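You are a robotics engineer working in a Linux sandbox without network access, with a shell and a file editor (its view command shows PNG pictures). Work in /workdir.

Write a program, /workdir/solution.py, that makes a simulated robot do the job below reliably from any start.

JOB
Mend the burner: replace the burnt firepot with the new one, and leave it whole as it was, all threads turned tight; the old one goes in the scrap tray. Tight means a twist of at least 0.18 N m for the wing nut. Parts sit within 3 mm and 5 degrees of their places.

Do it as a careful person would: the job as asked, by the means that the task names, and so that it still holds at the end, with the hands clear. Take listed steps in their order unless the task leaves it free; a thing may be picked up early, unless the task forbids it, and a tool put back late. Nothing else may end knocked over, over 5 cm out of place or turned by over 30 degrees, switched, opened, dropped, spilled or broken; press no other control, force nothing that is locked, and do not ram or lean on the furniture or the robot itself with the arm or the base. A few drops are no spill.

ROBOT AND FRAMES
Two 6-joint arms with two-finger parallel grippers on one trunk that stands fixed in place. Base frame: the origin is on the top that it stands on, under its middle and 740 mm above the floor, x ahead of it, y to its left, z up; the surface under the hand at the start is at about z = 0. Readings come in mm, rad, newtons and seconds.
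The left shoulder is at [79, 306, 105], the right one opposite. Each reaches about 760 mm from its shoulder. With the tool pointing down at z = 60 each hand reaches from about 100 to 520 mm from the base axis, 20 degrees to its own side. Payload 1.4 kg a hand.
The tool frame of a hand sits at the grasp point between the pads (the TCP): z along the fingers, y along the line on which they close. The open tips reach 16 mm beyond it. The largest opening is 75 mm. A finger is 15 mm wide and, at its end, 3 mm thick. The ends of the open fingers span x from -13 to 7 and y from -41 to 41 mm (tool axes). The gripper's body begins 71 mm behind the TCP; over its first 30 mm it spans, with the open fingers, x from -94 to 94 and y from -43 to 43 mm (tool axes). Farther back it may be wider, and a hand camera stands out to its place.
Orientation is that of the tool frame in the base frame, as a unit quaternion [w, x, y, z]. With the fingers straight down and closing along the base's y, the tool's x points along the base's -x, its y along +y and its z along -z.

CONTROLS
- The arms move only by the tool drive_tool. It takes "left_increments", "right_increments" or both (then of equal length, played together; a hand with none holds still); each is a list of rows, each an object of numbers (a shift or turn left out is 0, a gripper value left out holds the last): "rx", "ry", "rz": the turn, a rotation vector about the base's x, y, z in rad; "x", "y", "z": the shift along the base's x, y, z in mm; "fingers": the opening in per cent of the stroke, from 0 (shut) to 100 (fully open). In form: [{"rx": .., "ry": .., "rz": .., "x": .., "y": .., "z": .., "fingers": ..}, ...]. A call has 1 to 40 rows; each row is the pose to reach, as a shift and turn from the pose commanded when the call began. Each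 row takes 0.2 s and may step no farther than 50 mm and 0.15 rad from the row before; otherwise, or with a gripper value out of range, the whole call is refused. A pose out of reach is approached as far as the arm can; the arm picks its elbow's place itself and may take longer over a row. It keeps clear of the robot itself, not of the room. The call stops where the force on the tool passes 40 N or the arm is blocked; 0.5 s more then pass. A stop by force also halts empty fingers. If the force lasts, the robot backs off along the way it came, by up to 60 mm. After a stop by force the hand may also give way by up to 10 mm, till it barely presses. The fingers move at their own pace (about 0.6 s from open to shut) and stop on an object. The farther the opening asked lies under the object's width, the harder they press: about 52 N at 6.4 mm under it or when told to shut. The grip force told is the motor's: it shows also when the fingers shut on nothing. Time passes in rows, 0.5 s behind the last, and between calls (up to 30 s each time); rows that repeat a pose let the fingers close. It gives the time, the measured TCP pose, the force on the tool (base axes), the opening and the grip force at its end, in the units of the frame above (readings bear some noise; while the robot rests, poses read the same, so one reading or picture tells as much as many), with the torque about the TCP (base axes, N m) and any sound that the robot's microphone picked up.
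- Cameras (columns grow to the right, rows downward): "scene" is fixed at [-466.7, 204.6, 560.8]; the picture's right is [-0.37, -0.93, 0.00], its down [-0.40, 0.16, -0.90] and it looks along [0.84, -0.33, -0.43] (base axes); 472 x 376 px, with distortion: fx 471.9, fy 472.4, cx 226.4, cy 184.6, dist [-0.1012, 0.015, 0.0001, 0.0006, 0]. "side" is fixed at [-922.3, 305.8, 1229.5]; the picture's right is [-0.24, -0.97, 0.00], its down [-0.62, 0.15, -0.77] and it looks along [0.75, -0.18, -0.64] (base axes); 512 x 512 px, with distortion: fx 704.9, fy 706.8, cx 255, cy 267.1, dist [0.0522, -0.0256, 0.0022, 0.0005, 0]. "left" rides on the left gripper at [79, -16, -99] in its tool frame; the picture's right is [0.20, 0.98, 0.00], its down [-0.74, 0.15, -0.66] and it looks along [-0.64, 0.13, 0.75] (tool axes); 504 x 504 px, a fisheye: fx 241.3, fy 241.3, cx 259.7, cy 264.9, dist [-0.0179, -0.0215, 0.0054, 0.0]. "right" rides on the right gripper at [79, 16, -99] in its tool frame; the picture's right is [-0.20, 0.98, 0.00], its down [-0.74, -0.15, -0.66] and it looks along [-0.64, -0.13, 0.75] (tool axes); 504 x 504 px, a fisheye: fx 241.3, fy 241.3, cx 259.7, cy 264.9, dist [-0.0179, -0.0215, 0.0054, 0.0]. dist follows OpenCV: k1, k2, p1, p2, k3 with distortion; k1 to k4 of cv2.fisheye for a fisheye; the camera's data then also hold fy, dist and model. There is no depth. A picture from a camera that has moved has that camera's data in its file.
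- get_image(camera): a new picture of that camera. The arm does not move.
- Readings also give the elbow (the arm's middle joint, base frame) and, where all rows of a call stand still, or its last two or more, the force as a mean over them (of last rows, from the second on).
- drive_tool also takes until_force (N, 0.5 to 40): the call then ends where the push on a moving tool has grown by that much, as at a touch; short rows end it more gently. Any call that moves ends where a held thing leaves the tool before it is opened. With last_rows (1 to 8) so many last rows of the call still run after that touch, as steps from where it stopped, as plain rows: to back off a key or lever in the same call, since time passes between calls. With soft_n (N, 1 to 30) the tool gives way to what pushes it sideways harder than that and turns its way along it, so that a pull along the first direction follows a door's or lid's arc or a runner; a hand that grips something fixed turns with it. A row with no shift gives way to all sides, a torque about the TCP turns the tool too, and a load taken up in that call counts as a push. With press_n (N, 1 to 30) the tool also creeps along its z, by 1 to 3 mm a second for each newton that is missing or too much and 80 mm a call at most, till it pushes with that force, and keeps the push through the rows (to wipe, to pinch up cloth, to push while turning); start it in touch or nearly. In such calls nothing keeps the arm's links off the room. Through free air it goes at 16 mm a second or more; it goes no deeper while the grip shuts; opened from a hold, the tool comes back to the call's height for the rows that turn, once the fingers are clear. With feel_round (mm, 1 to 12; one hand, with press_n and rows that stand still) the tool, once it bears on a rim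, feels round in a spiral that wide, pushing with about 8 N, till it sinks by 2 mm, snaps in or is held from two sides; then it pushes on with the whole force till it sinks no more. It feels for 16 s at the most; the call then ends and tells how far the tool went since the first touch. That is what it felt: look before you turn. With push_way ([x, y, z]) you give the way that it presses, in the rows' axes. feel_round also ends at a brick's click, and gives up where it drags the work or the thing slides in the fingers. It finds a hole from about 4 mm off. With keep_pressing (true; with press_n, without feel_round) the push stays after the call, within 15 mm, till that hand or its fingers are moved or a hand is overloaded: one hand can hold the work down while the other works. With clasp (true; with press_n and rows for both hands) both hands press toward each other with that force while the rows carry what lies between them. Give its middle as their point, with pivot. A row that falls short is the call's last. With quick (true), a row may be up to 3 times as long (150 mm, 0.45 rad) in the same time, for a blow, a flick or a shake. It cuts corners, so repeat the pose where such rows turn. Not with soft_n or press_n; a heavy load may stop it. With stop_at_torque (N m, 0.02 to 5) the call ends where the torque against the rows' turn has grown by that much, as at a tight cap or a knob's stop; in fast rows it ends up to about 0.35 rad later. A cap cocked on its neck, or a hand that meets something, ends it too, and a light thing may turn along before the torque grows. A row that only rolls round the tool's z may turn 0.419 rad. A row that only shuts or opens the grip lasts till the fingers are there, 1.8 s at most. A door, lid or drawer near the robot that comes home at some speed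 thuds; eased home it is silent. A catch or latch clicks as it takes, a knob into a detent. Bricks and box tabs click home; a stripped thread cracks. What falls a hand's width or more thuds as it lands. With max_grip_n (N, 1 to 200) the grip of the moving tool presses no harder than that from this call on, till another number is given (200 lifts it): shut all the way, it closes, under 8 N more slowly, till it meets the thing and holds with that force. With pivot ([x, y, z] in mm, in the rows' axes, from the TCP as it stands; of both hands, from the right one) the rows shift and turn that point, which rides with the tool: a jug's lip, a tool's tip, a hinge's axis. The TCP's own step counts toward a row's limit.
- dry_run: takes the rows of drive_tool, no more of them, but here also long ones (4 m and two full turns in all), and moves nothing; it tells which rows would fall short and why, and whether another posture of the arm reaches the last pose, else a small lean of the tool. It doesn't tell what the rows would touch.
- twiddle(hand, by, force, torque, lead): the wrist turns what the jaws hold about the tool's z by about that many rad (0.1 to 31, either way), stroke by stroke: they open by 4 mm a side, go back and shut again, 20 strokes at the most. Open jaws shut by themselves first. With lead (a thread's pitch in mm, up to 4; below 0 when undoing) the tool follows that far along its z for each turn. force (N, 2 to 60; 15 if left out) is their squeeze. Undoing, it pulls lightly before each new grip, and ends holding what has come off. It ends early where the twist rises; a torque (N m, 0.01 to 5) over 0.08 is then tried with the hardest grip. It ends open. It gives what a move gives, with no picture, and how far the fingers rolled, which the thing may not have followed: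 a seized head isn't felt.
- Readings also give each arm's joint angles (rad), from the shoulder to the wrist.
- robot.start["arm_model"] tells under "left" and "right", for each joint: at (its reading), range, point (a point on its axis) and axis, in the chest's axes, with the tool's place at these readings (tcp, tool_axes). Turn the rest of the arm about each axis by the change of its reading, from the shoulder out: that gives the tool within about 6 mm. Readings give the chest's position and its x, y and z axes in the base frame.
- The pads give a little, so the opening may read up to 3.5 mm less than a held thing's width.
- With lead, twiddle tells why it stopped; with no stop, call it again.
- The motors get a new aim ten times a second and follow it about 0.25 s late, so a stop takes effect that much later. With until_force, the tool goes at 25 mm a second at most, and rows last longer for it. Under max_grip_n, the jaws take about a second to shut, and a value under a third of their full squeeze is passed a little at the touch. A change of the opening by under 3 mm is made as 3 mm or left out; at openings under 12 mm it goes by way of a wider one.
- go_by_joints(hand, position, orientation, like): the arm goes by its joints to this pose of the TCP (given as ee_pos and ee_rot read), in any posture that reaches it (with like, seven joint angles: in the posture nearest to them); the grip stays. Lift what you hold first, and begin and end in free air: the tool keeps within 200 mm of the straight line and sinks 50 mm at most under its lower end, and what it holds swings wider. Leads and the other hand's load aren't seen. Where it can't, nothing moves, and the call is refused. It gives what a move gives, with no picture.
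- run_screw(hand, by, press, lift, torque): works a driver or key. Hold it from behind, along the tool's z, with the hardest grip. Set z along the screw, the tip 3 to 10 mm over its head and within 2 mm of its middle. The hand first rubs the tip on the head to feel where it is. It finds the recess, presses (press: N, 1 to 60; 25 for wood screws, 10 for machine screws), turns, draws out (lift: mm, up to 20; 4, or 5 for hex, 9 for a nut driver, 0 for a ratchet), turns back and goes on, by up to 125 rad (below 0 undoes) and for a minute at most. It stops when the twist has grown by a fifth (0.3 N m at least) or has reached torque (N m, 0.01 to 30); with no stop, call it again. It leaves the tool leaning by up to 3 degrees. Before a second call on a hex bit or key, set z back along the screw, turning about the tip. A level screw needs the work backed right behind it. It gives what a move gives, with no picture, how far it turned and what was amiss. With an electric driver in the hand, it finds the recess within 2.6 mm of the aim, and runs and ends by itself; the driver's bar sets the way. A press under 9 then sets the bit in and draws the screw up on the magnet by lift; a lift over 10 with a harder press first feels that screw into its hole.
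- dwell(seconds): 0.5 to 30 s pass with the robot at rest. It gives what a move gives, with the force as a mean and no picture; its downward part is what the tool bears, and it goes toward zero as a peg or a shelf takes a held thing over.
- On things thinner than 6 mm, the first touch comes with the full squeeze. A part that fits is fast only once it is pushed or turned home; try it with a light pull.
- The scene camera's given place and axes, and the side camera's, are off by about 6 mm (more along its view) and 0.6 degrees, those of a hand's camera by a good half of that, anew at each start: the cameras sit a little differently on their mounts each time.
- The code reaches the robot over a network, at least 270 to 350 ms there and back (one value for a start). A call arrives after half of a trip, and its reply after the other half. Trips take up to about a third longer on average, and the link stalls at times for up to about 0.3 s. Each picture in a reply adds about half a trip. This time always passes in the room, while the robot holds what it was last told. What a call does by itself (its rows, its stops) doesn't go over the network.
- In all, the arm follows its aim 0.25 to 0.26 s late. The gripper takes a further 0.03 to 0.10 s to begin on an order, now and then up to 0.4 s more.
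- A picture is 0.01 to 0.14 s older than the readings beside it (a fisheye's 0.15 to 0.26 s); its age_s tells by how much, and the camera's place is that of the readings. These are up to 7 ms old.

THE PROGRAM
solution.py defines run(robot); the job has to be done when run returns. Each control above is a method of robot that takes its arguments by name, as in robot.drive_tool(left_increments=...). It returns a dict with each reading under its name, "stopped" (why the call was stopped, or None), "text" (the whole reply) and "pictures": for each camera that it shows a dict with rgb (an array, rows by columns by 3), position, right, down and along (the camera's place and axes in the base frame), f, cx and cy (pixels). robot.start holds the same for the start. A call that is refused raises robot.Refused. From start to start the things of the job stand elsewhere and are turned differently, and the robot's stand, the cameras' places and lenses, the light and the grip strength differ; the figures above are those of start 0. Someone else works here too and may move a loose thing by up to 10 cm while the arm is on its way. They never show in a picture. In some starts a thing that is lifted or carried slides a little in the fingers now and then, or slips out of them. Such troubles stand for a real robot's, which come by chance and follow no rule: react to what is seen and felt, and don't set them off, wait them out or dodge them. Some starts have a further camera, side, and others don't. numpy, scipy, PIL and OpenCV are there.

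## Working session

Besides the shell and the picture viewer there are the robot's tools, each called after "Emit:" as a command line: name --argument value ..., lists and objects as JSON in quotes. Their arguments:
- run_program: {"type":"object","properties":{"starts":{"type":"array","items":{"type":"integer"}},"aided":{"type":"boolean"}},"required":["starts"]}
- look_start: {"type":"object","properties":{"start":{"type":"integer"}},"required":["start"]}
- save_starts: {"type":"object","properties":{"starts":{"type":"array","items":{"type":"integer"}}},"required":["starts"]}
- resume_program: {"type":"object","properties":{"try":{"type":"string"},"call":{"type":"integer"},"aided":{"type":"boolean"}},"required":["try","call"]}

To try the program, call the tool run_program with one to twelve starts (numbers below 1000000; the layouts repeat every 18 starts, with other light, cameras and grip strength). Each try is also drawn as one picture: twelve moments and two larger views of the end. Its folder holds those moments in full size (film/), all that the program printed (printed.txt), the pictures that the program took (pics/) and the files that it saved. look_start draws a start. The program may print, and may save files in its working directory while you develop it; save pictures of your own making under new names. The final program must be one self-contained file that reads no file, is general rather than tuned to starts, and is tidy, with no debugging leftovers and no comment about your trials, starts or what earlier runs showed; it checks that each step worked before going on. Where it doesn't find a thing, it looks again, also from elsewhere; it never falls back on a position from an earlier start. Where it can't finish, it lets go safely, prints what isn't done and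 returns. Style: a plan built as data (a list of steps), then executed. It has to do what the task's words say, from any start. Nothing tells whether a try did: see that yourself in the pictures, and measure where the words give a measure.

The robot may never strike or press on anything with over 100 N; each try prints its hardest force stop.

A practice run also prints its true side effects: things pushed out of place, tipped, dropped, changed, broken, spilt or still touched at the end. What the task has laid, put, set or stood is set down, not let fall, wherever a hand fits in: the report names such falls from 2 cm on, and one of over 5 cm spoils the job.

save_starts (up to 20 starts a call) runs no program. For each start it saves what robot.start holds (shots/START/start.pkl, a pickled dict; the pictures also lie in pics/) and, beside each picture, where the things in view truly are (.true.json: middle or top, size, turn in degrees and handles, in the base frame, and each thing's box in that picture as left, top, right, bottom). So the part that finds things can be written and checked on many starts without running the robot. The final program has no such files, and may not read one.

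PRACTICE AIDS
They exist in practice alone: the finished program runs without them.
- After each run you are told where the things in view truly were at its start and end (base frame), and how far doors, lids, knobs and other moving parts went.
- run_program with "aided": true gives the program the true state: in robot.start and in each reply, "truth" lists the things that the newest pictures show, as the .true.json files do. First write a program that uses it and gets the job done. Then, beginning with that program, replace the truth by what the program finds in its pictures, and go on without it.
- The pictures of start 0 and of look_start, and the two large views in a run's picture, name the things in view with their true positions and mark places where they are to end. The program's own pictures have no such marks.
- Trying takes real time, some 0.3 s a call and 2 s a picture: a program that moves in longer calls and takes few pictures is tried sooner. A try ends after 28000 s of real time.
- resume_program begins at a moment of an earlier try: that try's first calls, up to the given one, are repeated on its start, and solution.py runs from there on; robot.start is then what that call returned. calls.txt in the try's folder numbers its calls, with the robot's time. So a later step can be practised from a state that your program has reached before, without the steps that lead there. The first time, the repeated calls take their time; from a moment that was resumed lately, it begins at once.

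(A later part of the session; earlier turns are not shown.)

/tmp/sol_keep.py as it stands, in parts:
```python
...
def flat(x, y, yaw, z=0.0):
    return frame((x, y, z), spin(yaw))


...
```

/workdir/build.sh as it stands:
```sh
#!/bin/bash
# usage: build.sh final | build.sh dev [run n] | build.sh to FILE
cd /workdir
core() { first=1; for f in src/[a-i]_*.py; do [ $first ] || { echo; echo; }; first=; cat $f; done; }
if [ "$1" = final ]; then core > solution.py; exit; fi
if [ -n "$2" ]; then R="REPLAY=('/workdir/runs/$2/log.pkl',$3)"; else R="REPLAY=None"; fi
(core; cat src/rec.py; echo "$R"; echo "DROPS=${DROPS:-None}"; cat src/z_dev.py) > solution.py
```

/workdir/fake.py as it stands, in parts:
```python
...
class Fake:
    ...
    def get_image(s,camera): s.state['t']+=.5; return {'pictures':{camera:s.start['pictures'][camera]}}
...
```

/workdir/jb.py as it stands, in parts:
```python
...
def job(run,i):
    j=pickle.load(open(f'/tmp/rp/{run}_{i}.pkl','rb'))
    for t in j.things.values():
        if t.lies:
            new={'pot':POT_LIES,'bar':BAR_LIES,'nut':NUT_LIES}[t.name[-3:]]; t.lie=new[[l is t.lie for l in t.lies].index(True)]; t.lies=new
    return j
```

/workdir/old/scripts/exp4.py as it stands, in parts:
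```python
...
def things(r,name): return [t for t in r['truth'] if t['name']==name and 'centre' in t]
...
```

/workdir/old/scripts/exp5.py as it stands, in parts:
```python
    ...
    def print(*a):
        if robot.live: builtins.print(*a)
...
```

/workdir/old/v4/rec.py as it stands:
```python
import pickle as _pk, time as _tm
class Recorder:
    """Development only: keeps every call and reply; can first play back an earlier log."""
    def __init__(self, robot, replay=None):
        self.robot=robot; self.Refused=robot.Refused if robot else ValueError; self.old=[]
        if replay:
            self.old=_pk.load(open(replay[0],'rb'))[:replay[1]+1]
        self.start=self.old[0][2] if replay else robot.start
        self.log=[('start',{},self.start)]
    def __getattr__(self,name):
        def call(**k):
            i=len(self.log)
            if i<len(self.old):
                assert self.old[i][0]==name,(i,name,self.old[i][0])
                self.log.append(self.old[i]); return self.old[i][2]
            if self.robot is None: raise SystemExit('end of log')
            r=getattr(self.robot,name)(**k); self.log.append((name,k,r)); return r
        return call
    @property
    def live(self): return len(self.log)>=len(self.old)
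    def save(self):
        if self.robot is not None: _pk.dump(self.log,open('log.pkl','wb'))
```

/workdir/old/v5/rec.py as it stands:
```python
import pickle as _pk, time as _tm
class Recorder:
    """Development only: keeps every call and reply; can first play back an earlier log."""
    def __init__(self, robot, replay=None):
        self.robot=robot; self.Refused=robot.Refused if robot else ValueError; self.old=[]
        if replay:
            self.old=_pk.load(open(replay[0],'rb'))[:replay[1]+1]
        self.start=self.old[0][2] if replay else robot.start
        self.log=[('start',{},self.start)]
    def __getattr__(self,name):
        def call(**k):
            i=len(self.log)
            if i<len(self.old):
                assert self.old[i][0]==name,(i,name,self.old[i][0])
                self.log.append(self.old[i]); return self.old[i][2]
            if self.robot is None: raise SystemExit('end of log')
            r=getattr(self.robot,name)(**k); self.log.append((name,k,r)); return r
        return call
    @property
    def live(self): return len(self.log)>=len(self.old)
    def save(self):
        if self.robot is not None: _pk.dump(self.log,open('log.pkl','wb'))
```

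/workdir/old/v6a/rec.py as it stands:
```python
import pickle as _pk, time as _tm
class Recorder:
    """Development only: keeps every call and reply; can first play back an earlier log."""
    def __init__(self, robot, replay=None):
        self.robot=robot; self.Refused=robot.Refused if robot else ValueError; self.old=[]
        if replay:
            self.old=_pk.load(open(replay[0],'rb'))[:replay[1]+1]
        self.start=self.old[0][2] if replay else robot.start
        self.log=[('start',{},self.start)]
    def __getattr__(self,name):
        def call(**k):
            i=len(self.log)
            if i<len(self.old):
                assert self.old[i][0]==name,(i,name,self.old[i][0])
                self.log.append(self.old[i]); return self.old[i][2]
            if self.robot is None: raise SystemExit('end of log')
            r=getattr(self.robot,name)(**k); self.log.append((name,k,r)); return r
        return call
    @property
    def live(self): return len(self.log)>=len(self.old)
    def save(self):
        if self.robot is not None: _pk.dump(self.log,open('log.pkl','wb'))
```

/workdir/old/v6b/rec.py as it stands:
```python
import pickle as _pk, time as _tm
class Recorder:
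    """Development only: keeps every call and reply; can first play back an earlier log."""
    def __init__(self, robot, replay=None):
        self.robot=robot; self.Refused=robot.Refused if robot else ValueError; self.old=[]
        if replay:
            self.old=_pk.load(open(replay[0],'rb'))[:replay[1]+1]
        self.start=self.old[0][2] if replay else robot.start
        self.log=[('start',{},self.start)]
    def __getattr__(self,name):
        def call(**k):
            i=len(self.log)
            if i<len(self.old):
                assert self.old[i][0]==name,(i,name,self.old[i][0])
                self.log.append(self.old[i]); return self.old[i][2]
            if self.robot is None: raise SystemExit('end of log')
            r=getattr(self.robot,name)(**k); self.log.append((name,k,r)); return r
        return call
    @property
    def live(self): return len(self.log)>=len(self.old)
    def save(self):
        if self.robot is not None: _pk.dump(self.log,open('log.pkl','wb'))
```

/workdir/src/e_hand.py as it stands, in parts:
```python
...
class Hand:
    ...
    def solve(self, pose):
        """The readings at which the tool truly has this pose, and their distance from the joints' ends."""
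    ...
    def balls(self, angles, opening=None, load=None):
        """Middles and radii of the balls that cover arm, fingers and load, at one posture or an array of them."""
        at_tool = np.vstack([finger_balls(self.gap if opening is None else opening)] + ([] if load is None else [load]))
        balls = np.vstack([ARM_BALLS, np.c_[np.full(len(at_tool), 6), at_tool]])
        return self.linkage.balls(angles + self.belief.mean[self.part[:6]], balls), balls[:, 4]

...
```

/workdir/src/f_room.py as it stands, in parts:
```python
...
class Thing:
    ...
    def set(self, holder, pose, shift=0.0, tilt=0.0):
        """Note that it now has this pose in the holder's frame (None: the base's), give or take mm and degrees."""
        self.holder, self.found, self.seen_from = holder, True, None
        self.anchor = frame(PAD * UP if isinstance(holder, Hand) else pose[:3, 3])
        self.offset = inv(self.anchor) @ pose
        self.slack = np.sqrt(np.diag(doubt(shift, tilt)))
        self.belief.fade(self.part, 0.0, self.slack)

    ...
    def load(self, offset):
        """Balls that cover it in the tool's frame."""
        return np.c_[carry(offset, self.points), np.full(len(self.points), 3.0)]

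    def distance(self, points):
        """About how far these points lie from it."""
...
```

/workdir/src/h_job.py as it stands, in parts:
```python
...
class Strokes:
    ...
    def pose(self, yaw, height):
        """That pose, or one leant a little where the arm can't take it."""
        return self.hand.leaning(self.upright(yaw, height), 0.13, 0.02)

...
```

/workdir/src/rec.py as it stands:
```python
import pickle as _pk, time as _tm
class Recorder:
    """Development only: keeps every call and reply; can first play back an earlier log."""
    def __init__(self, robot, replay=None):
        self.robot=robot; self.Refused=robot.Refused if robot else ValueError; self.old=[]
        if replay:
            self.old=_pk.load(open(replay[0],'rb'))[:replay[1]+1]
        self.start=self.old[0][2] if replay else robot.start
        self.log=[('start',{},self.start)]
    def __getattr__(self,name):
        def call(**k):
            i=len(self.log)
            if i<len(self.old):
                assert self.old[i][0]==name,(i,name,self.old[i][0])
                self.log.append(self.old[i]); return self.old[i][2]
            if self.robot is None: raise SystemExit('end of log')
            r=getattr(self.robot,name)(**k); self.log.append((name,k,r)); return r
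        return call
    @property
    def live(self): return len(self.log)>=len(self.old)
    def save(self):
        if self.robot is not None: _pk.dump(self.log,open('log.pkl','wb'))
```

```bash
cd /workdir && sed -n 150,286p src/f_room.py && sed -n 137,144p src/e_hand.py && sed -n 40,57p src/e_hand.py
```

```text
        """Balls that cover it in the tool's frame."""
        return np.c_[carry(offset, self.points), np.full(len(self.points), 3.0)]

    def distance(self, points):
        """About how far these points lie from it."""
        local = carry(inv(self.pose), points).astype(np.float32)
        outside = np.linalg.norm(np.maximum(np.maximum(self.low - local, local - self.high), 0), axis=-1)
        close = outside < 110
        inner = [(local[close] @ planes[:, :3].T + planes[:, 3]).max(-1) for planes in self.shape.solids]
        outside[close] = np.where(outside[close] > 0, np.maximum(np.min(inner, 0), outside[close]), np.min(inner, 0))
        return outside - self.margin


# ---------------------------------------------------------------- the room between the things

def high_posture(swing, roll=0.0, shoulder=-0.1):
    """The hand well above all things, leaning outward."""
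    return np.array([swing, shoulder, -0.55 - shoulder, -0.08, 0.0, roll])


class Room:
    """Finds ways for the arms past the things and past each other."""

    def __init__(self, hands, things):
        self.hands, self.things = hands, things
        self.random = np.random.default_rng(0)

    def other(self, hand):
        return self.hands[hand is self.hands[0]]

    def rest(self, hand):
        return high_posture(0.15 * np.sign(hand.linkage.foot[1, 3]), shoulder=-0.35)

    def obstacles(self, but=()):
        return [thing for thing in self.things if thing.known and not thing.held and thing not in but]

    def gaps(self, hand, middles, radii, things, parked=True):
        """How far each ball of a hand keeps from these things, from the other arm and from its own."""
        other = self.other(hand)
        theirs, sizes = (part[1:len(ARM_BALLS) + 4:2] for part in other.balls(self.rest(other) if parked else other.angles))
        gaps = (np.linalg.norm(middles[..., None, :] - theirs, axis=-1) - sizes).min(-1) - 42
        for thing in things:
            gaps[..., 2:] = np.minimum(gaps[..., 2:], thing.distance(middles[..., 2:, :]))
        own = np.linalg.norm(middles[..., 13:, None, :] - middles[..., None, :4, :], axis=-1) - radii[:4] - 35
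        gaps[..., 13:] = np.minimum(gaps[..., 13:], own.min(-1))
        return gaps - radii

    def clearance(self, hand, angles, parked=True):
        """At each posture, the least gap to anything, and the least height over the table."""
        middles, radii = hand.balls(angles, load=hand.burden)
        heights = (middles[..., 2:, 2] - radii[2:]).min(-1)
        return np.minimum(self.gaps(hand, middles, radii, self.obstacles(), parked).min(-1), heights), heights

    def hidden(self, hand, tool, thing):
        """The share of a thing that other things hide from a hand's camera at this pose of its tool."""
        points = carry(thing.pose, thing.shape.edges[::5, :3])
        eye = carry(tool, hand.mount[:3, 3])
        others = [other for other in self.obstacles([thing]) if other.holder is not thing]
        return np.any([other.shape.hides(carry(inv(other.pose), eye), carry(inv(other.pose), points)) for other in others], 0).mean()

    def effort(self, hand, poses, opening, thing, support=None, load=None):
        """How awkward it is to work on a thing at these tool poses; infinite where one is out of reach or blocked.

        The fingers may come close to the table, to the support and to what is on that."""
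        postures, room = [], np.inf
        for pose in poses:
            angles, left = hand.solve(pose)
            if left < 0.015:
                return np.inf
            postures.append(angles)
            room = min(room, left)
        near = [other for other in self.obstacles([thing]) if support and support in (other, other.holder)]
        middles, radii = hand.balls(np.array(postures), opening, load)
        wide = self.gaps(hand, middles, radii, self.obstacles(near + [thing])).min(0)
        close = np.min([middles[..., 2]] + [other.distance(middles) for other in near], (0, 1)) - radii
        arm, fingers = slice(2, len(ARM_BALLS)), slice(len(ARM_BALLS), len(ARM_BALLS) + 2 * len(FINGER_BALLS))
        gap, rub = min(wide.min(), close[arm].min()), -1.5 - min(wide[fingers].min(), close[fingers].min())
        if gap < -8 or rub > 3:
            return np.inf
        misses = sum(np.abs(np.array(postures) - missed)[:, :4].max(1).min() < 0.2 for missed in hand.missed)
        return 25 * max(0.1 - room, 0) + (max(22 - gap, 0) / 9) ** 2 + 5 * max(rub, 0) + 8 * misses

    def way(self, hand, goal, parked=True):
        """Postures from here to the goal, joined by even turns of the joints, and the least gap on the way."""
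        origin = hand.angles
        shares = np.linspace(0, 1, 17)[1:, None]

        def judge(vias):
            ends = np.concatenate([np.tile(origin, (len(vias), 1, 1)), vias, np.tile(goal, (len(vias), 1, 1))], 1)
            steps = np.diff(ends, axis=1)
            postures = ends[:, :-1, None] + steps[:, :, None] * shares
            gaps, heights = self.clearance(hand, postures, parked)
            lengths = np.linalg.norm(steps * [350, 350, 300, 220, 150, 80], axis=-1)
            risks = (np.maximum(28 - gaps, 0) / 9) ** 3 + np.maximum(75 - heights, 0) / 30
            risks += bool(hand.load) * np.maximum(heights - 130, 0) / 40
            risks += np.maximum(80 - hand.linkage.outreach(postures), 0)
            costs = (lengths * (1 + risks.mean(-1))).sum(-1)
            best = costs.argmin()
            return vias[best], gaps[best].min(), heights[best].max()

        def lifted(angles, height, back=0):
            pose = hand.pose_at(hand.belief.mean, angles)
            return hand.solve(hand.leaning(frame(spin(angles[0]) @ [-back, 0, height]) @ pose))[0]

        direct = np.linspace(origin, goal, 4)[1:3]
        seeds = [direct] + [[lifted(origin, a), lifted(goal, b)] for a, b in itertools.product((15, 50, 120), repeat=2)]
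        seeds += [[lifted(a, *shift), lifted(b, *shift)] for a, b in (direct, (origin, goal))
                  for shift in itertools.product((20, 70), (0, 50, 100))]
        seeds += [[high_posture(q[0], q[5], shoulder) for q in (origin, goal)] for shoulder in (-0.1, -0.5)]
        limits = hand.linkage.low + 0.04, hand.linkage.high - 0.04
        vias, gap, height = judge(np.clip(seeds, *limits))
        enough = min(20, self.clearance(hand, np.array([origin, goal]), parked)[0].min() - 1)
        for spread in (0.3, 0.2, 0.2, 0.1, 0.1, 0.05):
            if gap > enough and (height < 160 or not hand.load):
                break
            tries = vias + self.random.normal(0, spread, (40, 2, 6)) * self.random.random((40, 2, 1)) * [1, 1, 1, 1, 0.6, 2]
            tries[0] = vias
            vias, gap, height = judge(np.clip(tries, *limits))
        if gap < min(0, enough) - 6:
            raise Trouble("there is no free way for the %s arm" % hand.side)
        return ([] if np.abs(vias - direct).max() < 0.03 else list(vias)) + [goal], gap

    def travel(self, hand, goal, opening=None, parked=True):
        """Move a hand to a posture, after the other one has gone to its rest."""
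        if parked:
            self.settle(self.other(hand))
        if opening is not None and abs(opening - hand.opening) > 1:
            hand.grip(opening)
        postures = self.way(hand, goal, parked)[0]
        pace = (26.0, 0.14) if hand.load else (42.0, 0.25)
        goals = [g for a, b in zip([hand.angles] + postures, postures) for g in hand.arc(a, b, *pace)]
        hand.go(goals, quick=hand.load is None)

    def settle(self, hand):
        """Bring a hand to its rest."""
        if np.abs(hand.angles - self.rest(hand)).max() > 0.08:
            self.travel(hand, self.rest(hand), parked=False)
    def balls(self, angles, opening=None, load=None):
        """Middles and radii of the balls that cover arm, fingers and load, at one posture or an array of them."""
        at_tool = np.vstack([finger_balls(self.gap if opening is None else opening)] + ([] if load is None else [load]))
        balls = np.vstack([ARM_BALLS, np.c_[np.full(len(at_tool), 6), at_tool]])
        return self.linkage.balls(angles + self.belief.mean[self.part[:6]], balls), balls[:, 4]

    # -- moving

        self.mean = self.mean + gain @ off
        self.cover = self.cover - gain @ slope @ self.cover
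        self.cover = (self.cover + self.cover.T) / 2


# ---------------------------------------------------------------- one arm, its hand and its camera

FRICTION = np.array([0.0045, 0.011, 0.009, 0.005, 0.006, 0.007])
SOFTNESS = np.array([0, 0.04, 0.054, 0.25, 0.25, 0.25]) / 1000
BIAS, DRIFT = np.full(6, 0.004), np.array([1.0] * 3 + [0.003] * 3)
BACKLASH = np.array([0.003, 0.0008, 0.0005, 0.001, 0.0013, 0.001])
JITTER = np.array([0.6] * 3 + [0.002] * 3)
ERRORS = np.r_[np.radians([2.0, 2.2, 2.4, 3.4, 2.2, 3.0]), 1.0, 0.6, 1.2, [0.003] * 3]
WANDER = 0.032 * np.r_[np.radians([1.3, 1.1, 1.0, 1.8, 1.6, 2.5]), ERRORS[6:]]
STROKE = 75.0
BLOCKED, HELD_BACK = "blocked", "held back from a pose out of reach"
```

```bash
cd /workdir && cat > /tmp/q10.py <<'E'
import pickle,sys,numpy as np
L=pickle.load(open('/workdir/runs/019_start105/log.pkl','rb'))
for i in range(164,197):
    n,k,r=L[i]
    t=[x for x in r.get('truth',[]) if x['name']=='leaflet']
    print(i,n,{a:(np.round(v).tolist() if a=='position' else v) for a,v in k.items() if a in('camera','hand','position')}, 'L',np.round(r['left_ee_pos']) if 'left_ee_pos' in r else '', 'R',np.round(r['right_ee_pos']) if 'right_ee_pos' in r else '', [ (x.get('centre'),x.get('turn')) for x in t])
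for n,k,r in L[:8]:
    for x in r.get('truth',[]):
        if x['name']=='leaflet': print(x); raise SystemExit
E
./py /tmp/q10.py | cut -c1-250
```

```text
164 drive_tool {} L [270. 333. 313.] R [218.  48. 159.] [([528.0, 121.0, 133.0], None)]
165 drive_tool {} L [270. 333. 313.] R [226.  44. 159.] [([528.0, 121.0, 133.0], None)]
166 drive_tool {} L [270. 333. 313.] R [227.  44. 161.] []
167 drive_tool {} L [270. 333. 312.] R [227.  43. 161.] []
168 drive_tool {} L [270. 333. 312.] R [227.  43. 161.] []
169 drive_tool {} L [270. 333. 312.] R [225.  44. 161.] []
170 drive_tool {} L [270. 333. 312.] R [226.  44. 162.] []
171 drive_tool {} L [270. 333. 312.] R [226.  44. 162.] []
172 drive_tool {} L [270. 333. 312.] R [226.  44. 185.] []
173 get_image {'camera': 'right'} L  R  []
174 drive_tool {} L [270. 333. 312.] R [226.  45. 187.] []
175 get_image {'camera': 'right'} L  R  []
176 drive_tool {} L [270. 333. 312.] R [226.  46. 187.] []
177 get_image {'camera': 'right'} L  R  []
178 drive_tool {} L [270. 333. 312.] R [391. -25.  78.] []
179 get_image {'camera': 'right'} L  R  []
180 drive_tool {} L [270. 333. 312.] R [389. -22.  82.] []
181 get_image {'camera': 'right'} L  R  []
182 drive_tool {} L [269. 333. 312.] R [390. -19.  78.] []
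183 get_image {'camera': 'right'} L  R  []
184 drive_tool {} L [270. 332. 312.] R [ 272. -330.  312.] []
185 drive_tool {} L [419.  -2.  83.] R [ 272. -330.  311.] []
186 get_image {'camera': 'left'} L  R  []
187 drive_tool {} L [425.  -4.  53.] R [ 272. -330.  311.] []
188 drive_tool {} L [424.  -0.  48.] R [ 272. -330.  311.] []
189 drive_tool {} L [424.  -1.  49.] R [ 272. -330.  311.] []
190 get_image {'camera': 'left'} L  R  []
191 drive_tool {} L [425.  -2.  28.] R [ 272. -330.  311.] []
192 drive_tool {} L [423.  -3.  30.] R [ 272. -330.  311.] []
193 get_image {'camera': 'left'} L  R  []
194 drive_tool {} L [423.  -4.  30.] R [ 271. -330.  311.] []
195 drive_tool {} L [423.  -4.  30.] R [ 271. -330.  311.] [([534.0, 127.0, 133.0], None)]
196 drive_tool {} L [423.  -2.  50.] R [ 271. -330.  311.] [([534.0, 127.0, 133.0], None)]
{'name': 'leaflet', 'centre': [528.0, 121.0, 133.0], 'size': [420.0, 193.0, 265.0], 'yaw': -43.0, 'tilt': 0, 'foot_top_z': [0.0, 265.0]}
```

```bash
cd /workdir && cat rp.py jb.py | head -60; grep -n -i "leaflet" src/[a-i]_*.py | cut -c1-200; grep -i -n leaflet runs/019_start105/notes.txt | head -5 | cut -c1-200
```

```text
"""rp.py RUN N: plays a run's log back through its own program up to call N, and pickles the job as it stood before that call."""
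import sys,os,pickle,types
run,stops=sys.argv[1],[int(a) for a in sys.argv[2:]]
d=f'/tmp/rp/{run}'; os.makedirs(d,exist_ok=True); os.chdir(d)
M=types.ModuleType('solution'); sys.modules['solution']=M
exec(compile(open(f'/workdir/runs/{run}/solution.py').read(),'solution.py','exec'),M.__dict__)
M.Dev.out=open('notes.txt','w'); rec=M.Dev.rec=M.Recorder(None,(f'/workdir/runs/{run}/log.pkl',10**6))
class Tap:
    start=rec.start; Refused=rec.Refused
    def __getattr__(s,name):
        def call(**k):
            i=len(rec.log)
            if i in stops:
                job=M.Dev.job
                for h in job.hands: h.robot=None
                pickle.dump(job,open(f'/tmp/rp/{run}_{i}.pkl','wb'))
                for h in job.hands: h.robot=s
                old=rec.old[i][1]; key=next((a for a in k if a.endswith('increments')),None)
                print(i,'same' if not key or abs(k[key][-1]['x']-old[key][-1]['x'])<.01 else 'DIFFERS',flush=True)
                if i==max(stops): os._exit(0)
            return getattr(rec,name)(**k)
        return call
M._run(Tap())
"""job(run,i): a pickled job, under the present solution.py."""
import sys,pickle,types,numpy as np
np.set_printoptions(precision=2,suppress=True,linewidth=170)
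M=types.ModuleType('solution'); sys.modules['solution']=M
src=open('/workdir/solution.py').read(); exec(compile(src[:src.index('import pickle as _pk')] if 'import pickle as _pk' in src else src,'solution.py','exec'),M.__dict__)
globals().update({k:v for k,v in M.__dict__.items() if not k.startswith('__')})
def job(run,i):
    j=pickle.load(open(f'/tmp/rp/{run}_{i}.pkl','rb'))
    for t in j.things.values():
        if t.lies:
            new={'pot':POT_LIES,'bar':BAR_LIES,'nut':NUT_LIES}[t.name[-3:]]; t.lie=new[[l is t.lie for l in t.lies].index(True)]; t.lies=new
    return j
src/d_models.py:5:LEAFLET_FOOT, LEAFLET_CARD = (420.0, 193.0), np.array([[-96.5, 0.0], [46.0, 264.0]])
src/d_models.py:78:def leaflet_shape():
src/d_models.py:80:    shape = Shape().solid([[x, y + back, z] for x in (-210, 210) for y, z in LEAFLET_CARD for back in (0, 3)], drawn=False)
src/g_sight.py:118:def leaflet_pose(views, bare):
src/g_sight.py:119:    """Where a leaflet best explains what is hidden of the table, and how well."""
src/g_sight.py:122:    card = np.linspace(*LEAFLET_CARD, 11)[1::2]
src/g_sight.py:129:    length, width = LEAFLET_FOOT
src/h_job.py:82:            Thing("leaflet", leaflet_shape(), belief, margin=18),
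src/h_job.py:124:        """Find burner, tray, new pot and leaflet, and chart the free table."""
src/h_job.py:138:        pose, score = leaflet_pose(views, bare)
src/h_job.py:140:            self.things["leaflet"].set(None, pose)
```

```bash
cd /workdir && (timeout 560 ./py rp.py 019_start105 184 185 186 187 194 2>&1 | tail); sed -n 76,91p src/d_models.py; sed -n 111,139p src/g_sight.py; grep -n "ARM_BALLS =" -A12 src/c_arm.py; grep -n "def finger_balls" -A10 src/c_arm.py
```

```text
Trouble: the right arm was test drop
184 same
185 same
186 same
187 same
194 same


def leaflet_shape():
    """A card that leans back on two ribs, over a flat foot."""
    shape = Shape().solid([[x, y + back, z] for x in (-210, 210) for y, z in LEAFLET_CARD for back in (0, 3)], drawn=False)
    return shape.solid([[x, y, z] for x in (-128, 128) for y, z in ((-90, 2), (80, 2), (5, 183))], drawn=False)


def stand_shape():
    """The mast between the arms, and the arms' feet."""
    shape = Shape().solid(rod(52, 0, 125, 8), drawn=False)
    shape.solid(np.vstack([disc(26, 100, 8), disc(26, 650, 8) - [185, 0, 0]]), drawn=False)
    for y in (-300, 300):
        shape.solid(block(90, 210, 0, 6) + [60, y, 0], drawn=False)
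        shape.solid(rod(48, 0, 100, 8) + [60, y, 0], drawn=False)
    return shape
def bare_table(views):
    """A chart of where some of the views, each a picture and its camera's pose, show the table itself."""
    cells = plane(TABLE_SPAN, CELL)
    seen = [colours_at(picture, camera, cells) for picture, camera in views]
    return np.max([cv2.morphologyEx(table * shown, cv2.MORPH_OPEN, np.ones((3, 3))) for table, _, shown in seen], 0)


def leaflet_pose(views, bare):
    """Where a leaflet best explains what is hidden of the table, and how well."""
    top = np.zeros(bare.shape, np.uint8)
    cv2.fillConvexPoly(top, cv2.convexHull(np.argwhere(bare > 0.5)[:, ::-1].astype(np.int32)), 1)
    card = np.linspace(*LEAFLET_CARD, 11)[1::2]
    layers = np.zeros((len(card),) + bare.shape)
    for (picture, camera), (layer, (_, height)) in itertools.product(views, zip(layers, card)):
        eye, points = camera[:3, 3], plane(TABLE_SPAN, CELL, height)
        table, _, shown = colours_at(picture, camera, points)
        behind = on_map(top, eye + (points - eye) * eye[2] / max(eye[2] - height, 1))
        layer += shown * ((1 - table) * behind - 2 * table) / len(views)
    length, width = LEAFLET_FOOT
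    yaws = np.arange(0, 2 * np.pi, np.pi / 72)
    scores = []
    for yaw in yaws:
        foot, wider = (stencil(length + more, width + more, yaw, CELL, 290) for more in (0, 50))
        scores.append(mean_under(bare, wider - foot) - 4 * mean_under(bare, foot) + 0.2 * sum(
            mean_under(layer, stencil(length, CELL, yaw, CELL, 240, (0, y))) for layer, (y, _) in zip(layers, card)))
    k, i, j = np.unravel_index(np.argmax(scores), np.shape(scores))
    return flat(*(TABLE_SPAN[0] + CELL * np.array([i, j])), yaws[k]), scores[k][i, j]


9:ARM_BALLS = np.array(
10-    [[1, 0, 0, z, 43] for z in (30, 90, 150, 210, 264)] + [[2, x, 0, 58, 43] for x in (20, 75, 130, 190, 245)]
11-    + [[3, 0, 0, -60, 46], [3, 45, 0, -74, 42], [3, 70, 0, -74, 42]]
12-    + [[6, -44, 0, -135, 40], [6, -44, 0, -98, 40], [6, 10, 0, -122, 14], [6, 45, 0, -113, 14], [6, 79, 0, -104, 24]]
13-    + [[6, x, y, -76, 21] for x in (-78, -44, -10) for y in (-32, 0, 32)], float)
14-
15-# Balls that cover a finger, in rows from its tip to its root; y counts from its pad.
16-FINGER_ROWS = [(14.5, -4.5, 1.5, 3), (6, -11.5, 2.3, 4), (-3, -18.5, 3, 5), (-13, -26.5, 3.8, 5), (-23, -35, 6, 4),
17-               (-33, -43, 8, 4), (-45, -53, 10, 4), (-61, -68, 15, 3)]
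18-FINGER_BALLS = np.array([[x, radius, z, radius] for z, back, radius, count in FINGER_ROWS
19-                         for x in np.linspace(back + radius, 7.7 - radius, count)])
20-
21-
22:def finger_balls(opening):
23-    one = FINGER_BALLS + [0, opening / 2, 0, 0]
24-    return np.vstack([one, one * [1, -1, 1, 1]])
25-
26-
27-class Linkage:
28-    """One arm's kinematics; its six angles turn about the base's z, y, y, y, x and z when all are zero."""
29-
30-    def __init__(self, start, side):
31-        model = start["arm_model"][side]
32-        self.foot = frame(start["chest position"], np.array(start["chest axes"], float).T) @ frame(
```

```bash
cd /workdir && cat > /tmp/q11.py <<'E'
import sys; sys.path.insert(0,'/workdir')
from jb import *
import pickle
L=pickle.load(open('/workdir/runs/019_start105/log.pkl','rb'))
for i in (184,185,186,187,194):
    j=job('019_start105',i)
    lf=j.things['leaflet']
    if i==184: print('leaflet est',lf.pose[:3,3],np.degrees(np.arctan2(lf.pose[1,0],lf.pose[0,0])))
    est=lf.pose.copy()
    for h in j.hands:
        m,r=h.balls(h.angles)
        lf.set(None,est); d=lf.distance(m)+18-r
        lf.set(None,flat(528,121,np.radians(-43))); d2=lf.distance(m)+18-r
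        lf.set(None,est)
        print(i,h.side,'est gap %.0f ball %d'%(d.min(),d.argmin()),'true gap %.0f ball %d'%(d2.min(),d2.argmin()), h.angles)
j=job('019_start105',185); h=[h for h in j.hands if h.side=='left'][0]
lf=j.things['leaflet']; lf.set(None,flat(528,121,np.radians(-43)))
rows=L[185][1]; print({k:v for k,v in rows.items() if 'incr' not in k}, L[185][2]['t'],L[184][2]['t'])
for r in rows['left_increments']: print({k:round(v,2) for k,v in r.items()})
print(L[185][2]['text'][:700])
E
./py /tmp/q11.py 2>&1 | cut -c1-250
```

```text
leaflet est [536. 120.   0.] -42.500000000000014
184 left est gap 105 ball 59 true gap 99 ball 59 [ 0.15 -0.35 -0.2  -0.09  0.01  0.  ]
184 right est gap 82 ball 10 true gap 77 ball 10 [ 0.61  0.58 -0.3  -0.29 -0.01 -1.82]
185 left est gap 105 ball 59 true gap 99 ball 59 [ 0.15 -0.35 -0.2  -0.09  0.01  0.  ]
185 right est gap 374 ball 56 true gap 369 ball 56 [-0.13 -0.35 -0.19 -0.09 -0.01 -0.01]
186 left est gap 73 ball 17 true gap 68 ball 17 [-0.79  0.81 -0.71 -0.1   0.01 -1.74]
186 right est gap 374 ball 56 true gap 369 ball 56 [-0.13 -0.35 -0.19 -0.09 -0.01 -0.01]
187 left est gap 72 ball 17 true gap 67 ball 17 [-0.79  0.81 -0.71 -0.1   0.01 -1.74]
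187 right est gap 375 ball 56 true gap 369 ball 56 [-0.13 -0.35 -0.19 -0.09 -0.01 -0.01]
194 left est gap 43 ball 17 true gap 39 ball 17 [-0.79  0.88 -0.63 -0.2  -0.01 -1.74]
194 right est gap 374 ball 56 true gap 369 ball 56 [-0.13 -0.35 -0.19 -0.09 -0.01 -0.01]
{'quick': True} 504.3 498.6
{'x': 15.33, 'y': -3.15, 'z': 4.76, 'rx': 0.05, 'ry': 0.0, 'rz': -0.08}
{'x': 32.65, 'y': -10.29, 'z': 10.26, 'rx': 0.11, 'ry': 0.0, 'rz': -0.23}
{'x': 58.35, 'y': -23.12, 'z': 17.61, 'rx': 0.2, 'ry': -0.01, 'rz': -0.42}
{'x': 82.17, 'y': -40.06, 'z': 22.79, 'rx': 0.29, 'ry': -0.01, 'rz': -0.6}
{'x': 96.67, 'y': -53.23, 'z': 25.12, 'rx': 0.35, 'ry': -0.02, 'rz': -0.73}
{'x': 104.32, 'y': -60.1, 'z': 26.61, 'rx': 0.38, 'ry': -0.02, 'rz': -0.78}
{'x': 110.75, 'y': -68.0, 'z': 21.45, 'rx': 0.4, 'ry': -0.01, 'rz': -0.85}
{'x': 120.69, 'y': -82.76, 'z': 10.62, 'rx': 0.44, 'ry': 0.03, 'rz': -0.97}
{'x': 135.42, 'y': -104.91, 'z': -3.25, 'rx': 0.5, 'ry': 0.06, 'rz': -1.13}
{'x': 148.16, 'y': -129.24, 'z': -18.31, 'rx': 0.56, 'ry': 0.09, 'rz': -1.3}
{'x': 158.57, 'y': -155.58, 'z': -34.61, 'rx': 0.62, 'ry': 0.11, 'rz': -1.47}
{'x': 163.32, 'y': -175.21, 'z': -46.29, 'rx': 0.64, 'ry': 0.12, 'rz': -1.58}
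{'x': 166.17, 'y': -183.64, 'z': -51.32, 'rx': 0.66, 'ry': 0.12, 'rz': -1.63}
{'x': 168.65, 'y': -193.07, 'z': -60.33, 'rx': 0.67, 'ry': 0.14, 'rz': -1.68}
{'x': 174.24, 'y': -211.03, 'z': -76.96, 'rx': 0.69, 'ry': 0.15, 'rz': -1.78}
{'x': 177.18, 'y': -233.89, 'z': -100.95, 'rx': 0.72, 'ry': 0.18, 'rz': -1.91}
{'x': 177.54, 'y': -256.72, 'z': -126.01, 'rx': 0.74, 'ry': 0.21, 'rz': -2.04}
{'x': 175.25, 'y': -279.22, 'z': -152.03, 'rx': 0.76, 'ry': 0.24, 'rz': -2.18}
{'x': 170.32, 'y': -301.08, 'z': -178.95, 'rx': 0.78, 'ry': 0.27, 'rz': -2.31}
{'x': 162.75, 'y': -322.0, 'z': -206.64, 'rx': 0.79, 'ry': 0.29, 'rz': -2.45}
{'x': 156.45, 'y': -334.95, 'z': -225.01, 'rx': 0.79, 'ry': 0.31, 'rz': -2.54}
{'x': 153.1, 'y': -339.7, 'z': -233.43, 'rx': 0.8, 'ry': 0.32, 'rz': -2.58}
t: 504.3
left_ee_pos: [419.2, -1.7, 82.9]
left_ee_rot: [-0.003, 0.954, 0.301, 0.002]
left_force: [-4.9, 6.3, -2.3]
left_ft_torque: [0.02, 0.01, 0.0]
left_finger_gap: 41.2
left_grasp_force: 0.1
left_joint angles: [0.794, 0.808, 0.0, 0.862, 1.475, 1.576, -1.737]
left_elbow: [208.0, 150.0, 287.9]
right_ee_pos: [271.8, -330.0, 311.3]
right_ee_rot: [0.312, 0.072, 0.947, -0.024]
right_force: [1.3, 1.2, 2.0]
right_ft_torque: [0.06, -0.06, -0.01]
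right_finger_gap: 75.1
right_grasp_force: 0.1
right_joint angles: [-0.136, -0.354, 0.0, 1.381, 1.48, 1.58, 0.012]
right_elbow: [-11.1, -290.0, 353.1]
left joints allow a turn about the tool's z of: [0.175, -0.175]
chest position: [0.0, -0.0, 105.1]
chest ax
```

```bash
cd /workdir && cat > /tmp/q12.py <<'E'
import sys; sys.path.insert(0,'/workdir')
from jb import *
import pickle
L=pickle.load(open('/workdir/runs/019_start105/log.pkl','rb'))
for call,side in ((184,'right'),(185,'left')):
    j=job('019_start105',call); h=[h for h in j.hands if h.side==side][0]
    lf=j.things['leaflet']; lf.set(None,flat(528,121,np.radians(-43)))
    start=h.tool
    for r in L[call][1][side+'_increments']:
        R=Rotation.from_rotvec([r['rx'],r['ry'],r['rz']]).as_matrix()
        p=start.copy(); p[:3,:3]=R@start[:3,:3]; p[:3,3]+=[r['x'],r['y'],r['z']]
        q,_=h.solve(p); m,rad=h.balls(q); d=lf.distance(m)+18-rad
        print(call,q,'gap %.0f ball %d'%(d.min(),d.argmin()),m[d.argmin()].round())
E
./py /tmp/q12.py 2>&1 | cut -c1-150; cat runs/019_start105/calls.txt | sed -n '165,168p;178,186p' | cut -c1-200; ls runs/019_start105/film runs/019_start105/pics | head -30
```

```text
184 [ 0.59  0.55 -0.3  -0.27 -0.01 -1.75] gap 85 ball 10 [410. -80. 264.]
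184 [ 0.54  0.49 -0.29 -0.26 -0.01 -1.64] gap 92 ball 23 [443. -86. 182.]
184 [ 0.48  0.41 -0.28 -0.25 -0.02 -1.49] gap 70 ball 12 [ 470. -100.  304.]
184 [ 0.42  0.33 -0.27 -0.23 -0.02 -1.34] gap 106 ball 12 [ 465. -132.  332.]
184 [ 0.36  0.25 -0.25 -0.22 -0.03 -1.19] gap 134 ball 58 [ 425. -119.  248.]
184 [ 0.29  0.17 -0.24 -0.21 -0.02 -1.04] gap 162 ball 58 [ 411. -144.  271.]
184 [ 0.23  0.09 -0.22 -0.19 -0.03 -0.89] gap 192 ball 56 [ 428. -197.  300.]
184 [ 0.17  0.01 -0.21 -0.18 -0.03 -0.74] gap 223 ball 56 [ 410. -217.  320.]
184 [ 0.11 -0.07 -0.19 -0.17 -0.03 -0.59] gap 255 ball 56 [ 388. -235.  338.]
184 [ 0.05 -0.15 -0.17 -0.16 -0.03 -0.44] gap 286 ball 56 [ 364. -252.  353.]
184 [-0.02 -0.24 -0.16 -0.15 -0.03 -0.29] gap 317 ball 56 [ 338. -266.  366.]
184 [-0.08 -0.32 -0.14 -0.14 -0.03 -0.14] gap 345 ball 56 [ 311. -277.  375.]
184 [-0.12 -0.37 -0.13 -0.14 -0.03 -0.04] gap 363 ball 56 [ 293. -284.  380.]
184 [-0.14 -0.4  -0.12 -0.13 -0.03  0.  ] gap 371 ball 56 [ 284. -286.  382.]
185 [ 0.11 -0.3  -0.25 -0.09  0.01 -0.07] gap 90 ball 59 [309. 305. 315.]
185 [ 0.07 -0.24 -0.31 -0.09 -0.   -0.18] gap 80 ball 59 [323. 297. 319.]
185 [ 0.   -0.15 -0.4  -0.1  -0.02 -0.34] gap 72 ball 61 [338. 287. 319.]
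185 [-0.06 -0.06 -0.5  -0.09 -0.03 -0.49] gap 70 ball 61 [359. 273. 323.]
185 [-0.11 -0.   -0.57 -0.08 -0.04 -0.58] gap 70 ball 61 [372. 262. 324.]
185 [-0.13  0.03 -0.6  -0.08 -0.04 -0.63] gap 71 ball 61 [379. 256. 325.]
185 [-0.15  0.06 -0.62 -0.07 -0.04 -0.68] gap 69 ball 61 [384. 249. 320.]
185 [-0.19  0.12 -0.65 -0.04 -0.05 -0.76] gap 60 ball 29 [424. 263. 325.]
185 [-0.25  0.2  -0.7  -0.02 -0.06 -0.88] gap 46 ball 29 [440. 238. 312.]
185 [-0.31  0.29 -0.76  0.01 -0.06 -1.  ] gap 41 ball 29 [455. 211. 297.]
185 [-0.37  0.37 -0.81  0.03 -0.06 -1.11] gap 45 ball 29 [467. 181. 280.]
185 [-0.41  0.43 -0.85  0.05 -0.07 -1.19] gap 51 ball 29 [472. 158. 268.]
185 [-0.43  0.46 -0.87  0.06 -0.07 -1.22] gap 53 ball 29 [475. 149. 263.]
185 [-0.44  0.49 -0.89  0.07 -0.07 -1.26] gap 54 ball 29 [477. 138. 254.]
185 [-0.48  0.55 -0.92  0.08 -0.07 -1.32] gap 42 ball 17 [450. 219. 330.]
185 [-0.52  0.64 -0.96  0.1  -0.08 -1.4 ] gap 29 ball 17 [468. 191. 310.]
185 [-0.56  0.72 -1.01  0.12 -0.08 -1.48] gap 29 ball 17 [483. 162. 289.]
185 [-0.61  0.81 -1.05  0.15 -0.08 -1.57] gap 30 ball 17 [495. 132. 266.]
185 [-0.65  0.9  -1.11  0.18 -0.07 -1.65] gap 34 ball 17 [504. 100. 241.]
185 [-0.69  0.99 -1.17  0.21 -0.07 -1.73] gap 39 ball 17 [508.  68. 214.]
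185 [-0.72  1.06 -1.23  0.24 -0.07 -1.78] gap 43 ball 17 [509.  47. 195.]
185 [-0.73  1.1  -1.28  0.27 -0.07 -1.81] gap 45 ball 17 [509.  38. 186.]
165 442.0 s drive_tool
166 443.6 s drive_tool
167 445.3 s drive_tool
168 446.5 s drive_tool
178 476.0 s drive_tool
179 476.4 s get_image
180 480.4 s drive_tool
181 480.8 s get_image
182 484.9 s drive_tool
183 485.2 s get_image
184 498.6 s drive_tool
185 504.3 s drive_tool
186 504.6 s get_image
runs/019_start105/film:
00_0s.png
01_38s.png
02_112s.png
03_167s.png
04_233s.png
05_364s.png
06_504s.png
07_786s.png
08_921s.png
09_1078s.png
10_1326s.png
11_1530s.png

runs/019_start105/pics:
000_left.json
000_left.png
000_right.json
000_right.png
000_scene.json
000_scene.png
000_side.json
000_side.png
008_left.json
008_left.png
010_left.json
010_left.png
013_left.json
013_left.png
015_left.json
```

```bash
cd /workdir && cat > solution.py <<'E'
def run(robot):
    for camera in ("scene",):
        reply = robot.get_image(camera=camera)
        print([(t["name"], t.get("centre")) for t in reply.get("truth", []) if t["name"] in ("leaflet",)])
E
```

```text
(no output)
```

Emit:
resume_program --try "019_start105" --call 177 --aided true

```text
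start 105: the program ran to its end; ended at 463 s after 1 calls; force stops 0; side effects: none; picture: runs/020_start105/film.png
truly, at the start (base frame, mm): burner base middle [235.0, 47.0, 48.0], turned -93.0 degrees; new firepot middle [236.0, -277.0, 30.0], turned 133.0 degrees; baffle bar middle [220.0, 48.0, 92.0], turned -93.0 degrees; wing nut middle [223.0, 116.0, 98.0], turned -93.0 degrees; wing nut middle [217.0, -20.0, 98.0], turned -93.0 degrees; burnt firepot middle [220.0, 48.0, 52.0], turned -93.0 degrees; scrap tray top [424.0, -283.0, 4.0], turned 171.0 degrees; scrap tray middle [424.0, -283.0, 11.0], turned 171.0 degrees; leaflet middle [528.0, 121.0, 133.0], turned -43.0 degrees; white tile shard middle [163.0, 516.0, 9.0], turned -136.0 degrees
truly, at the end (base frame, mm): 
[]
```

View /workdir/runs/020_start105/film.png

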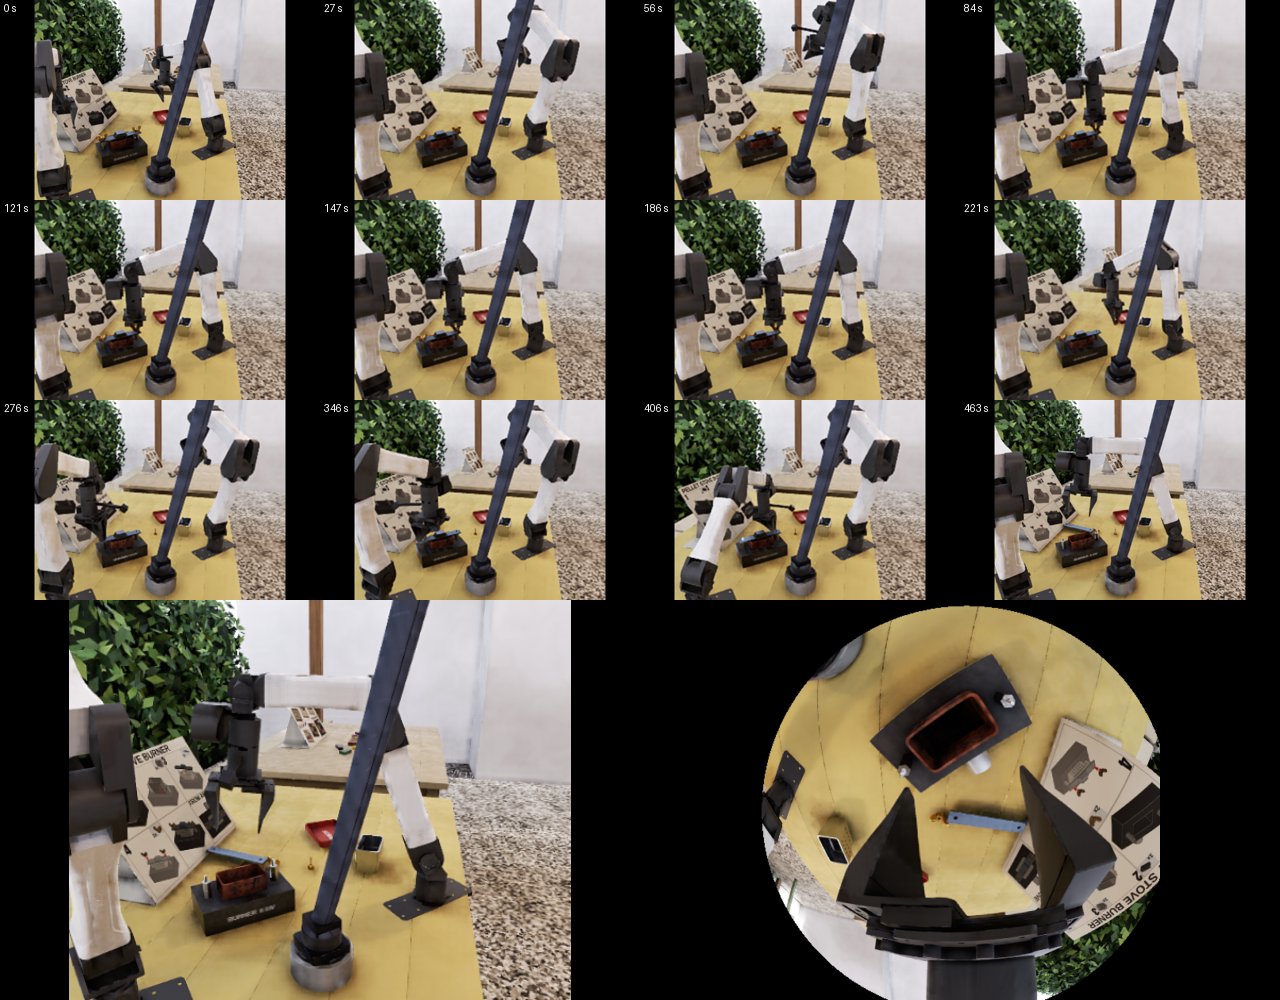

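```bash
cd /workdir && ls runs/020_start105/film && cat > /tmp/q13.py <<'E'
import cv2,numpy as np,glob
fs=['runs/020_start105/film/'+sorted(__import__('os').listdir('runs/020_start105/film'))[4], 'runs/020_start105/film/'+sorted(__import__('os').listdir('runs/020_start105/film'))[-1],'runs/019_start105/film/06_504s.png','runs/019_start105/film/11_1530s.png']
ims=[cv2.imread(f) for f in fs]; print(fs,[i.shape for i in ims])
g=[cv2.cvtColor(i,cv2.COLOR_BGR2GRAY).astype(np.float32) for i in ims]
for k in range(1,4):
    t=g[0][225:265,75:115]; r=cv2.matchTemplate(g[k][205:285,55:135],t,cv2.TM_CCOEFF_NORMED); print(k,np.array(np.unravel_index(r.argmax(),r.shape))-20,r.max())
cv2.imwrite('/tmp/lf.png',np.hstack([cv2.resize(i[110:320,40:240],None,fx=2,fy=2) for i in ims]))
E
./py /tmp/q13.py
```

```text
00_0s.png
01_27s.png
02_56s.png
03_84s.png
04_121s.png
05_147s.png
06_186s.png
07_221s.png
08_276s.png
09_346s.png
10_406s.png
11_463s.png
['runs/020_start105/film/04_121s.png', 'runs/020_start105/film/11_463s.png', 'runs/019_start105/film/06_504s.png', 'runs/019_start105/film/11_1530s.png'] [(400, 640, 3), (400, 640, 3), (400, 640, 3), (400, 640, 3)]
1 [-1 -2] 0.9567362
2 [-6  3] 0.7950054
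3 [-2  1] 0.95628333
```

View /tmp/lf.png

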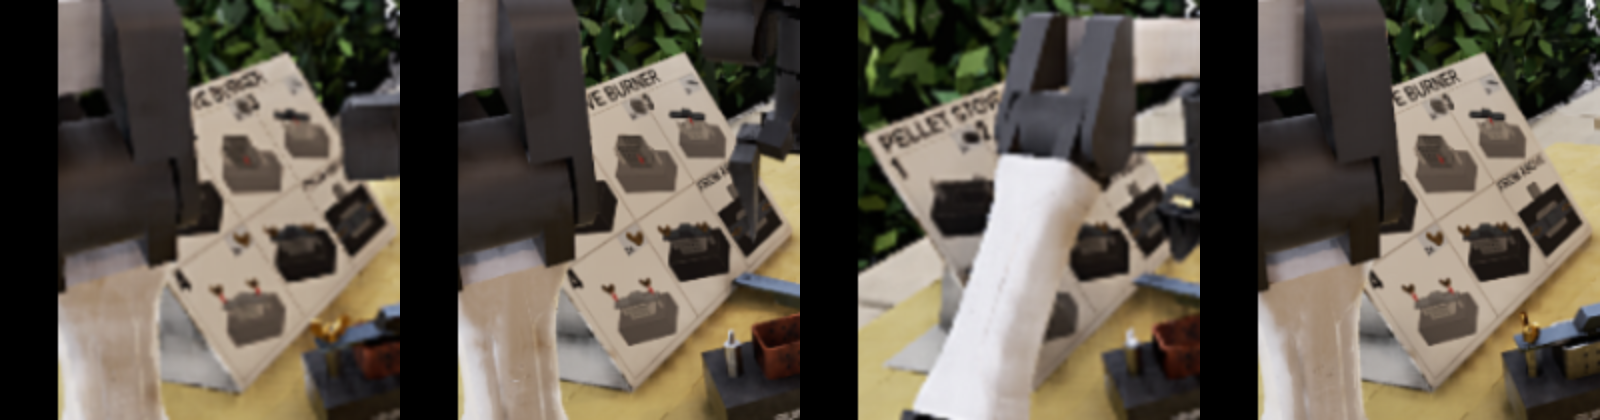

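```bash
cd /workdir && ./build.sh final && cp -r src old/v7 2>/dev/null; cat > /tmp/unused.py <<'E'
import ast,re,collections
src=open('/workdir/solution.py').read(); t=ast.parse(src)
names=collections.Counter()
for n in ast.walk(t):
    if isinstance(n,ast.Name) and isinstance(n.ctx,ast.Load): names[n.id]+=1
    if isinstance(n,ast.Attribute) and isinstance(n.ctx,ast.Load): names[n.attr]+=1
    if isinstance(n,ast.Constant) and isinstance(n.value,str): names[n.value]+=1
for n in ast.walk(t):
    if isinstance(n,(ast.FunctionDef,ast.ClassDef)) and not names[n.name] and not n.name.startswith('__'): print('unused def',n.name)
    if isinstance(n,ast.Name) and isinstance(n.ctx,ast.Store) and not names[n.id] and n.id!='_': print('unused name',n.id,n.lineno)
    if isinstance(n,ast.Attribute) and isinstance(n.ctx,ast.Store) and not names[n.attr]: print('unused attr',n.attr,n.lineno)
    if isinstance(n,(ast.Import,ast.ImportFrom)):
        for a in n.names:
            if not names[(a.asname or a.name).split('.')[0]]: print('unused import',a.name)
    if isinstance(n,ast.FunctionDef):
        used={m.id for m in ast.walk(n) if isinstance(m,ast.Name) and isinstance(m.ctx,ast.Load)}
        for a in n.args.args:
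            if a.arg not in used and a.arg not in('self','_'): print('unused arg',n.name,a.arg)
        for m in ast.walk(n):
            if isinstance(m,ast.Name) and isinstance(m.ctx,ast.Store) and m.id not in used and m.id!='_': print('unused local',n.name,m.id)
print(max(map(len,src.splitlines())), len(src.splitlines()))
E
./py /tmp/unused.py; grep -n -i -E "print\(|open\(|truth|debug|trial|pickle|TODO|layout|earlier|#" solution.py | cut -c1-170
```

```text
unused def run
unused arg edge ends
unused attr force 671
133 2345
11:# ---------------------------------------------------------------- frames
100:# ---------------------------------------------------------------- pictures
165:# ---------------------------------------------------------------- shapes
256:# ---------------------------------------------------------------- fitting shapes to pictures
394:# ---------------------------------------------------------------- the arms' geometry
401:# Balls that cover the arm, as link, x, y, z and radius; link 6 is the tool.
408:# Balls that cover a finger, in rows from its tip to its root; y counts from its pad.
486:# ---------------------------------------------------------------- the things of the job (mm)
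579:# ---------------------------------------------------------------- what is known
623:# ---------------------------------------------------------------- one arm, its hand and its camera
665:        # The joints' offsets turn the tool by some degrees, but shift it by no more than some mm.
695:        # The wrist's end stop acts on its true angle, whose offset grows as the arm stretches.
721:    # -- moving
865:    # -- looking
890:# ---------------------------------------------------------------- the things and the ways to hold them
892:# Where the pads meet and the line on which they close, in the thing's frame; the gap that the thing gives there;
893:# the opening that clears it; the tool's leans about that line, in degrees. A mere pinch has only gap and opening.
896:# A way to lie: the thing's tilt about its x and y, its hold then, and the tilt from which it rolls on toward standing.
899:# The tool's pose in a thing's frame, with the hold that it makes.
1052:# ---------------------------------------------------------------- the room between the things
1178:# ---------------------------------------------------------------- finding the things
1491:    # -- parts that have fallen
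1595:# ---------------------------------------------------------------- turning a nut
1635:# ---------------------------------------------------------------- the job
1637:# A place on a support: x and z there, the poses that fit with a cost for each, and the height at which a thing enters.
1640:# A hand and a grasp with which something can be done, and what that costs.
1643:# Views over the table, as the arm's swing toward the middle and the hand's roll.
1647:# Shifts of the aim, in the thing's axes, for one try after another at a close fit.
1696:    # -- looking
1821:    # -- choosing hands, grasps and places
1921:    # -- taking and leaving
1933:            # What lies so low is caught only with the fingertips right down on its ground.
2114:    # -- the nuts
2177:            # At the end of the stud it may lie loose, or be caught askew: then it is first turned in.
2276:    # -- when something goes wrong
2301:# ---------------------------------------------------------------- the plan
2327:        print("Trouble:", str(trouble)[:110])
2343:            print("Not done:", "; ".join(left.words for left in PLAN[number:]))
2345:    print("The burner is mended.")
```

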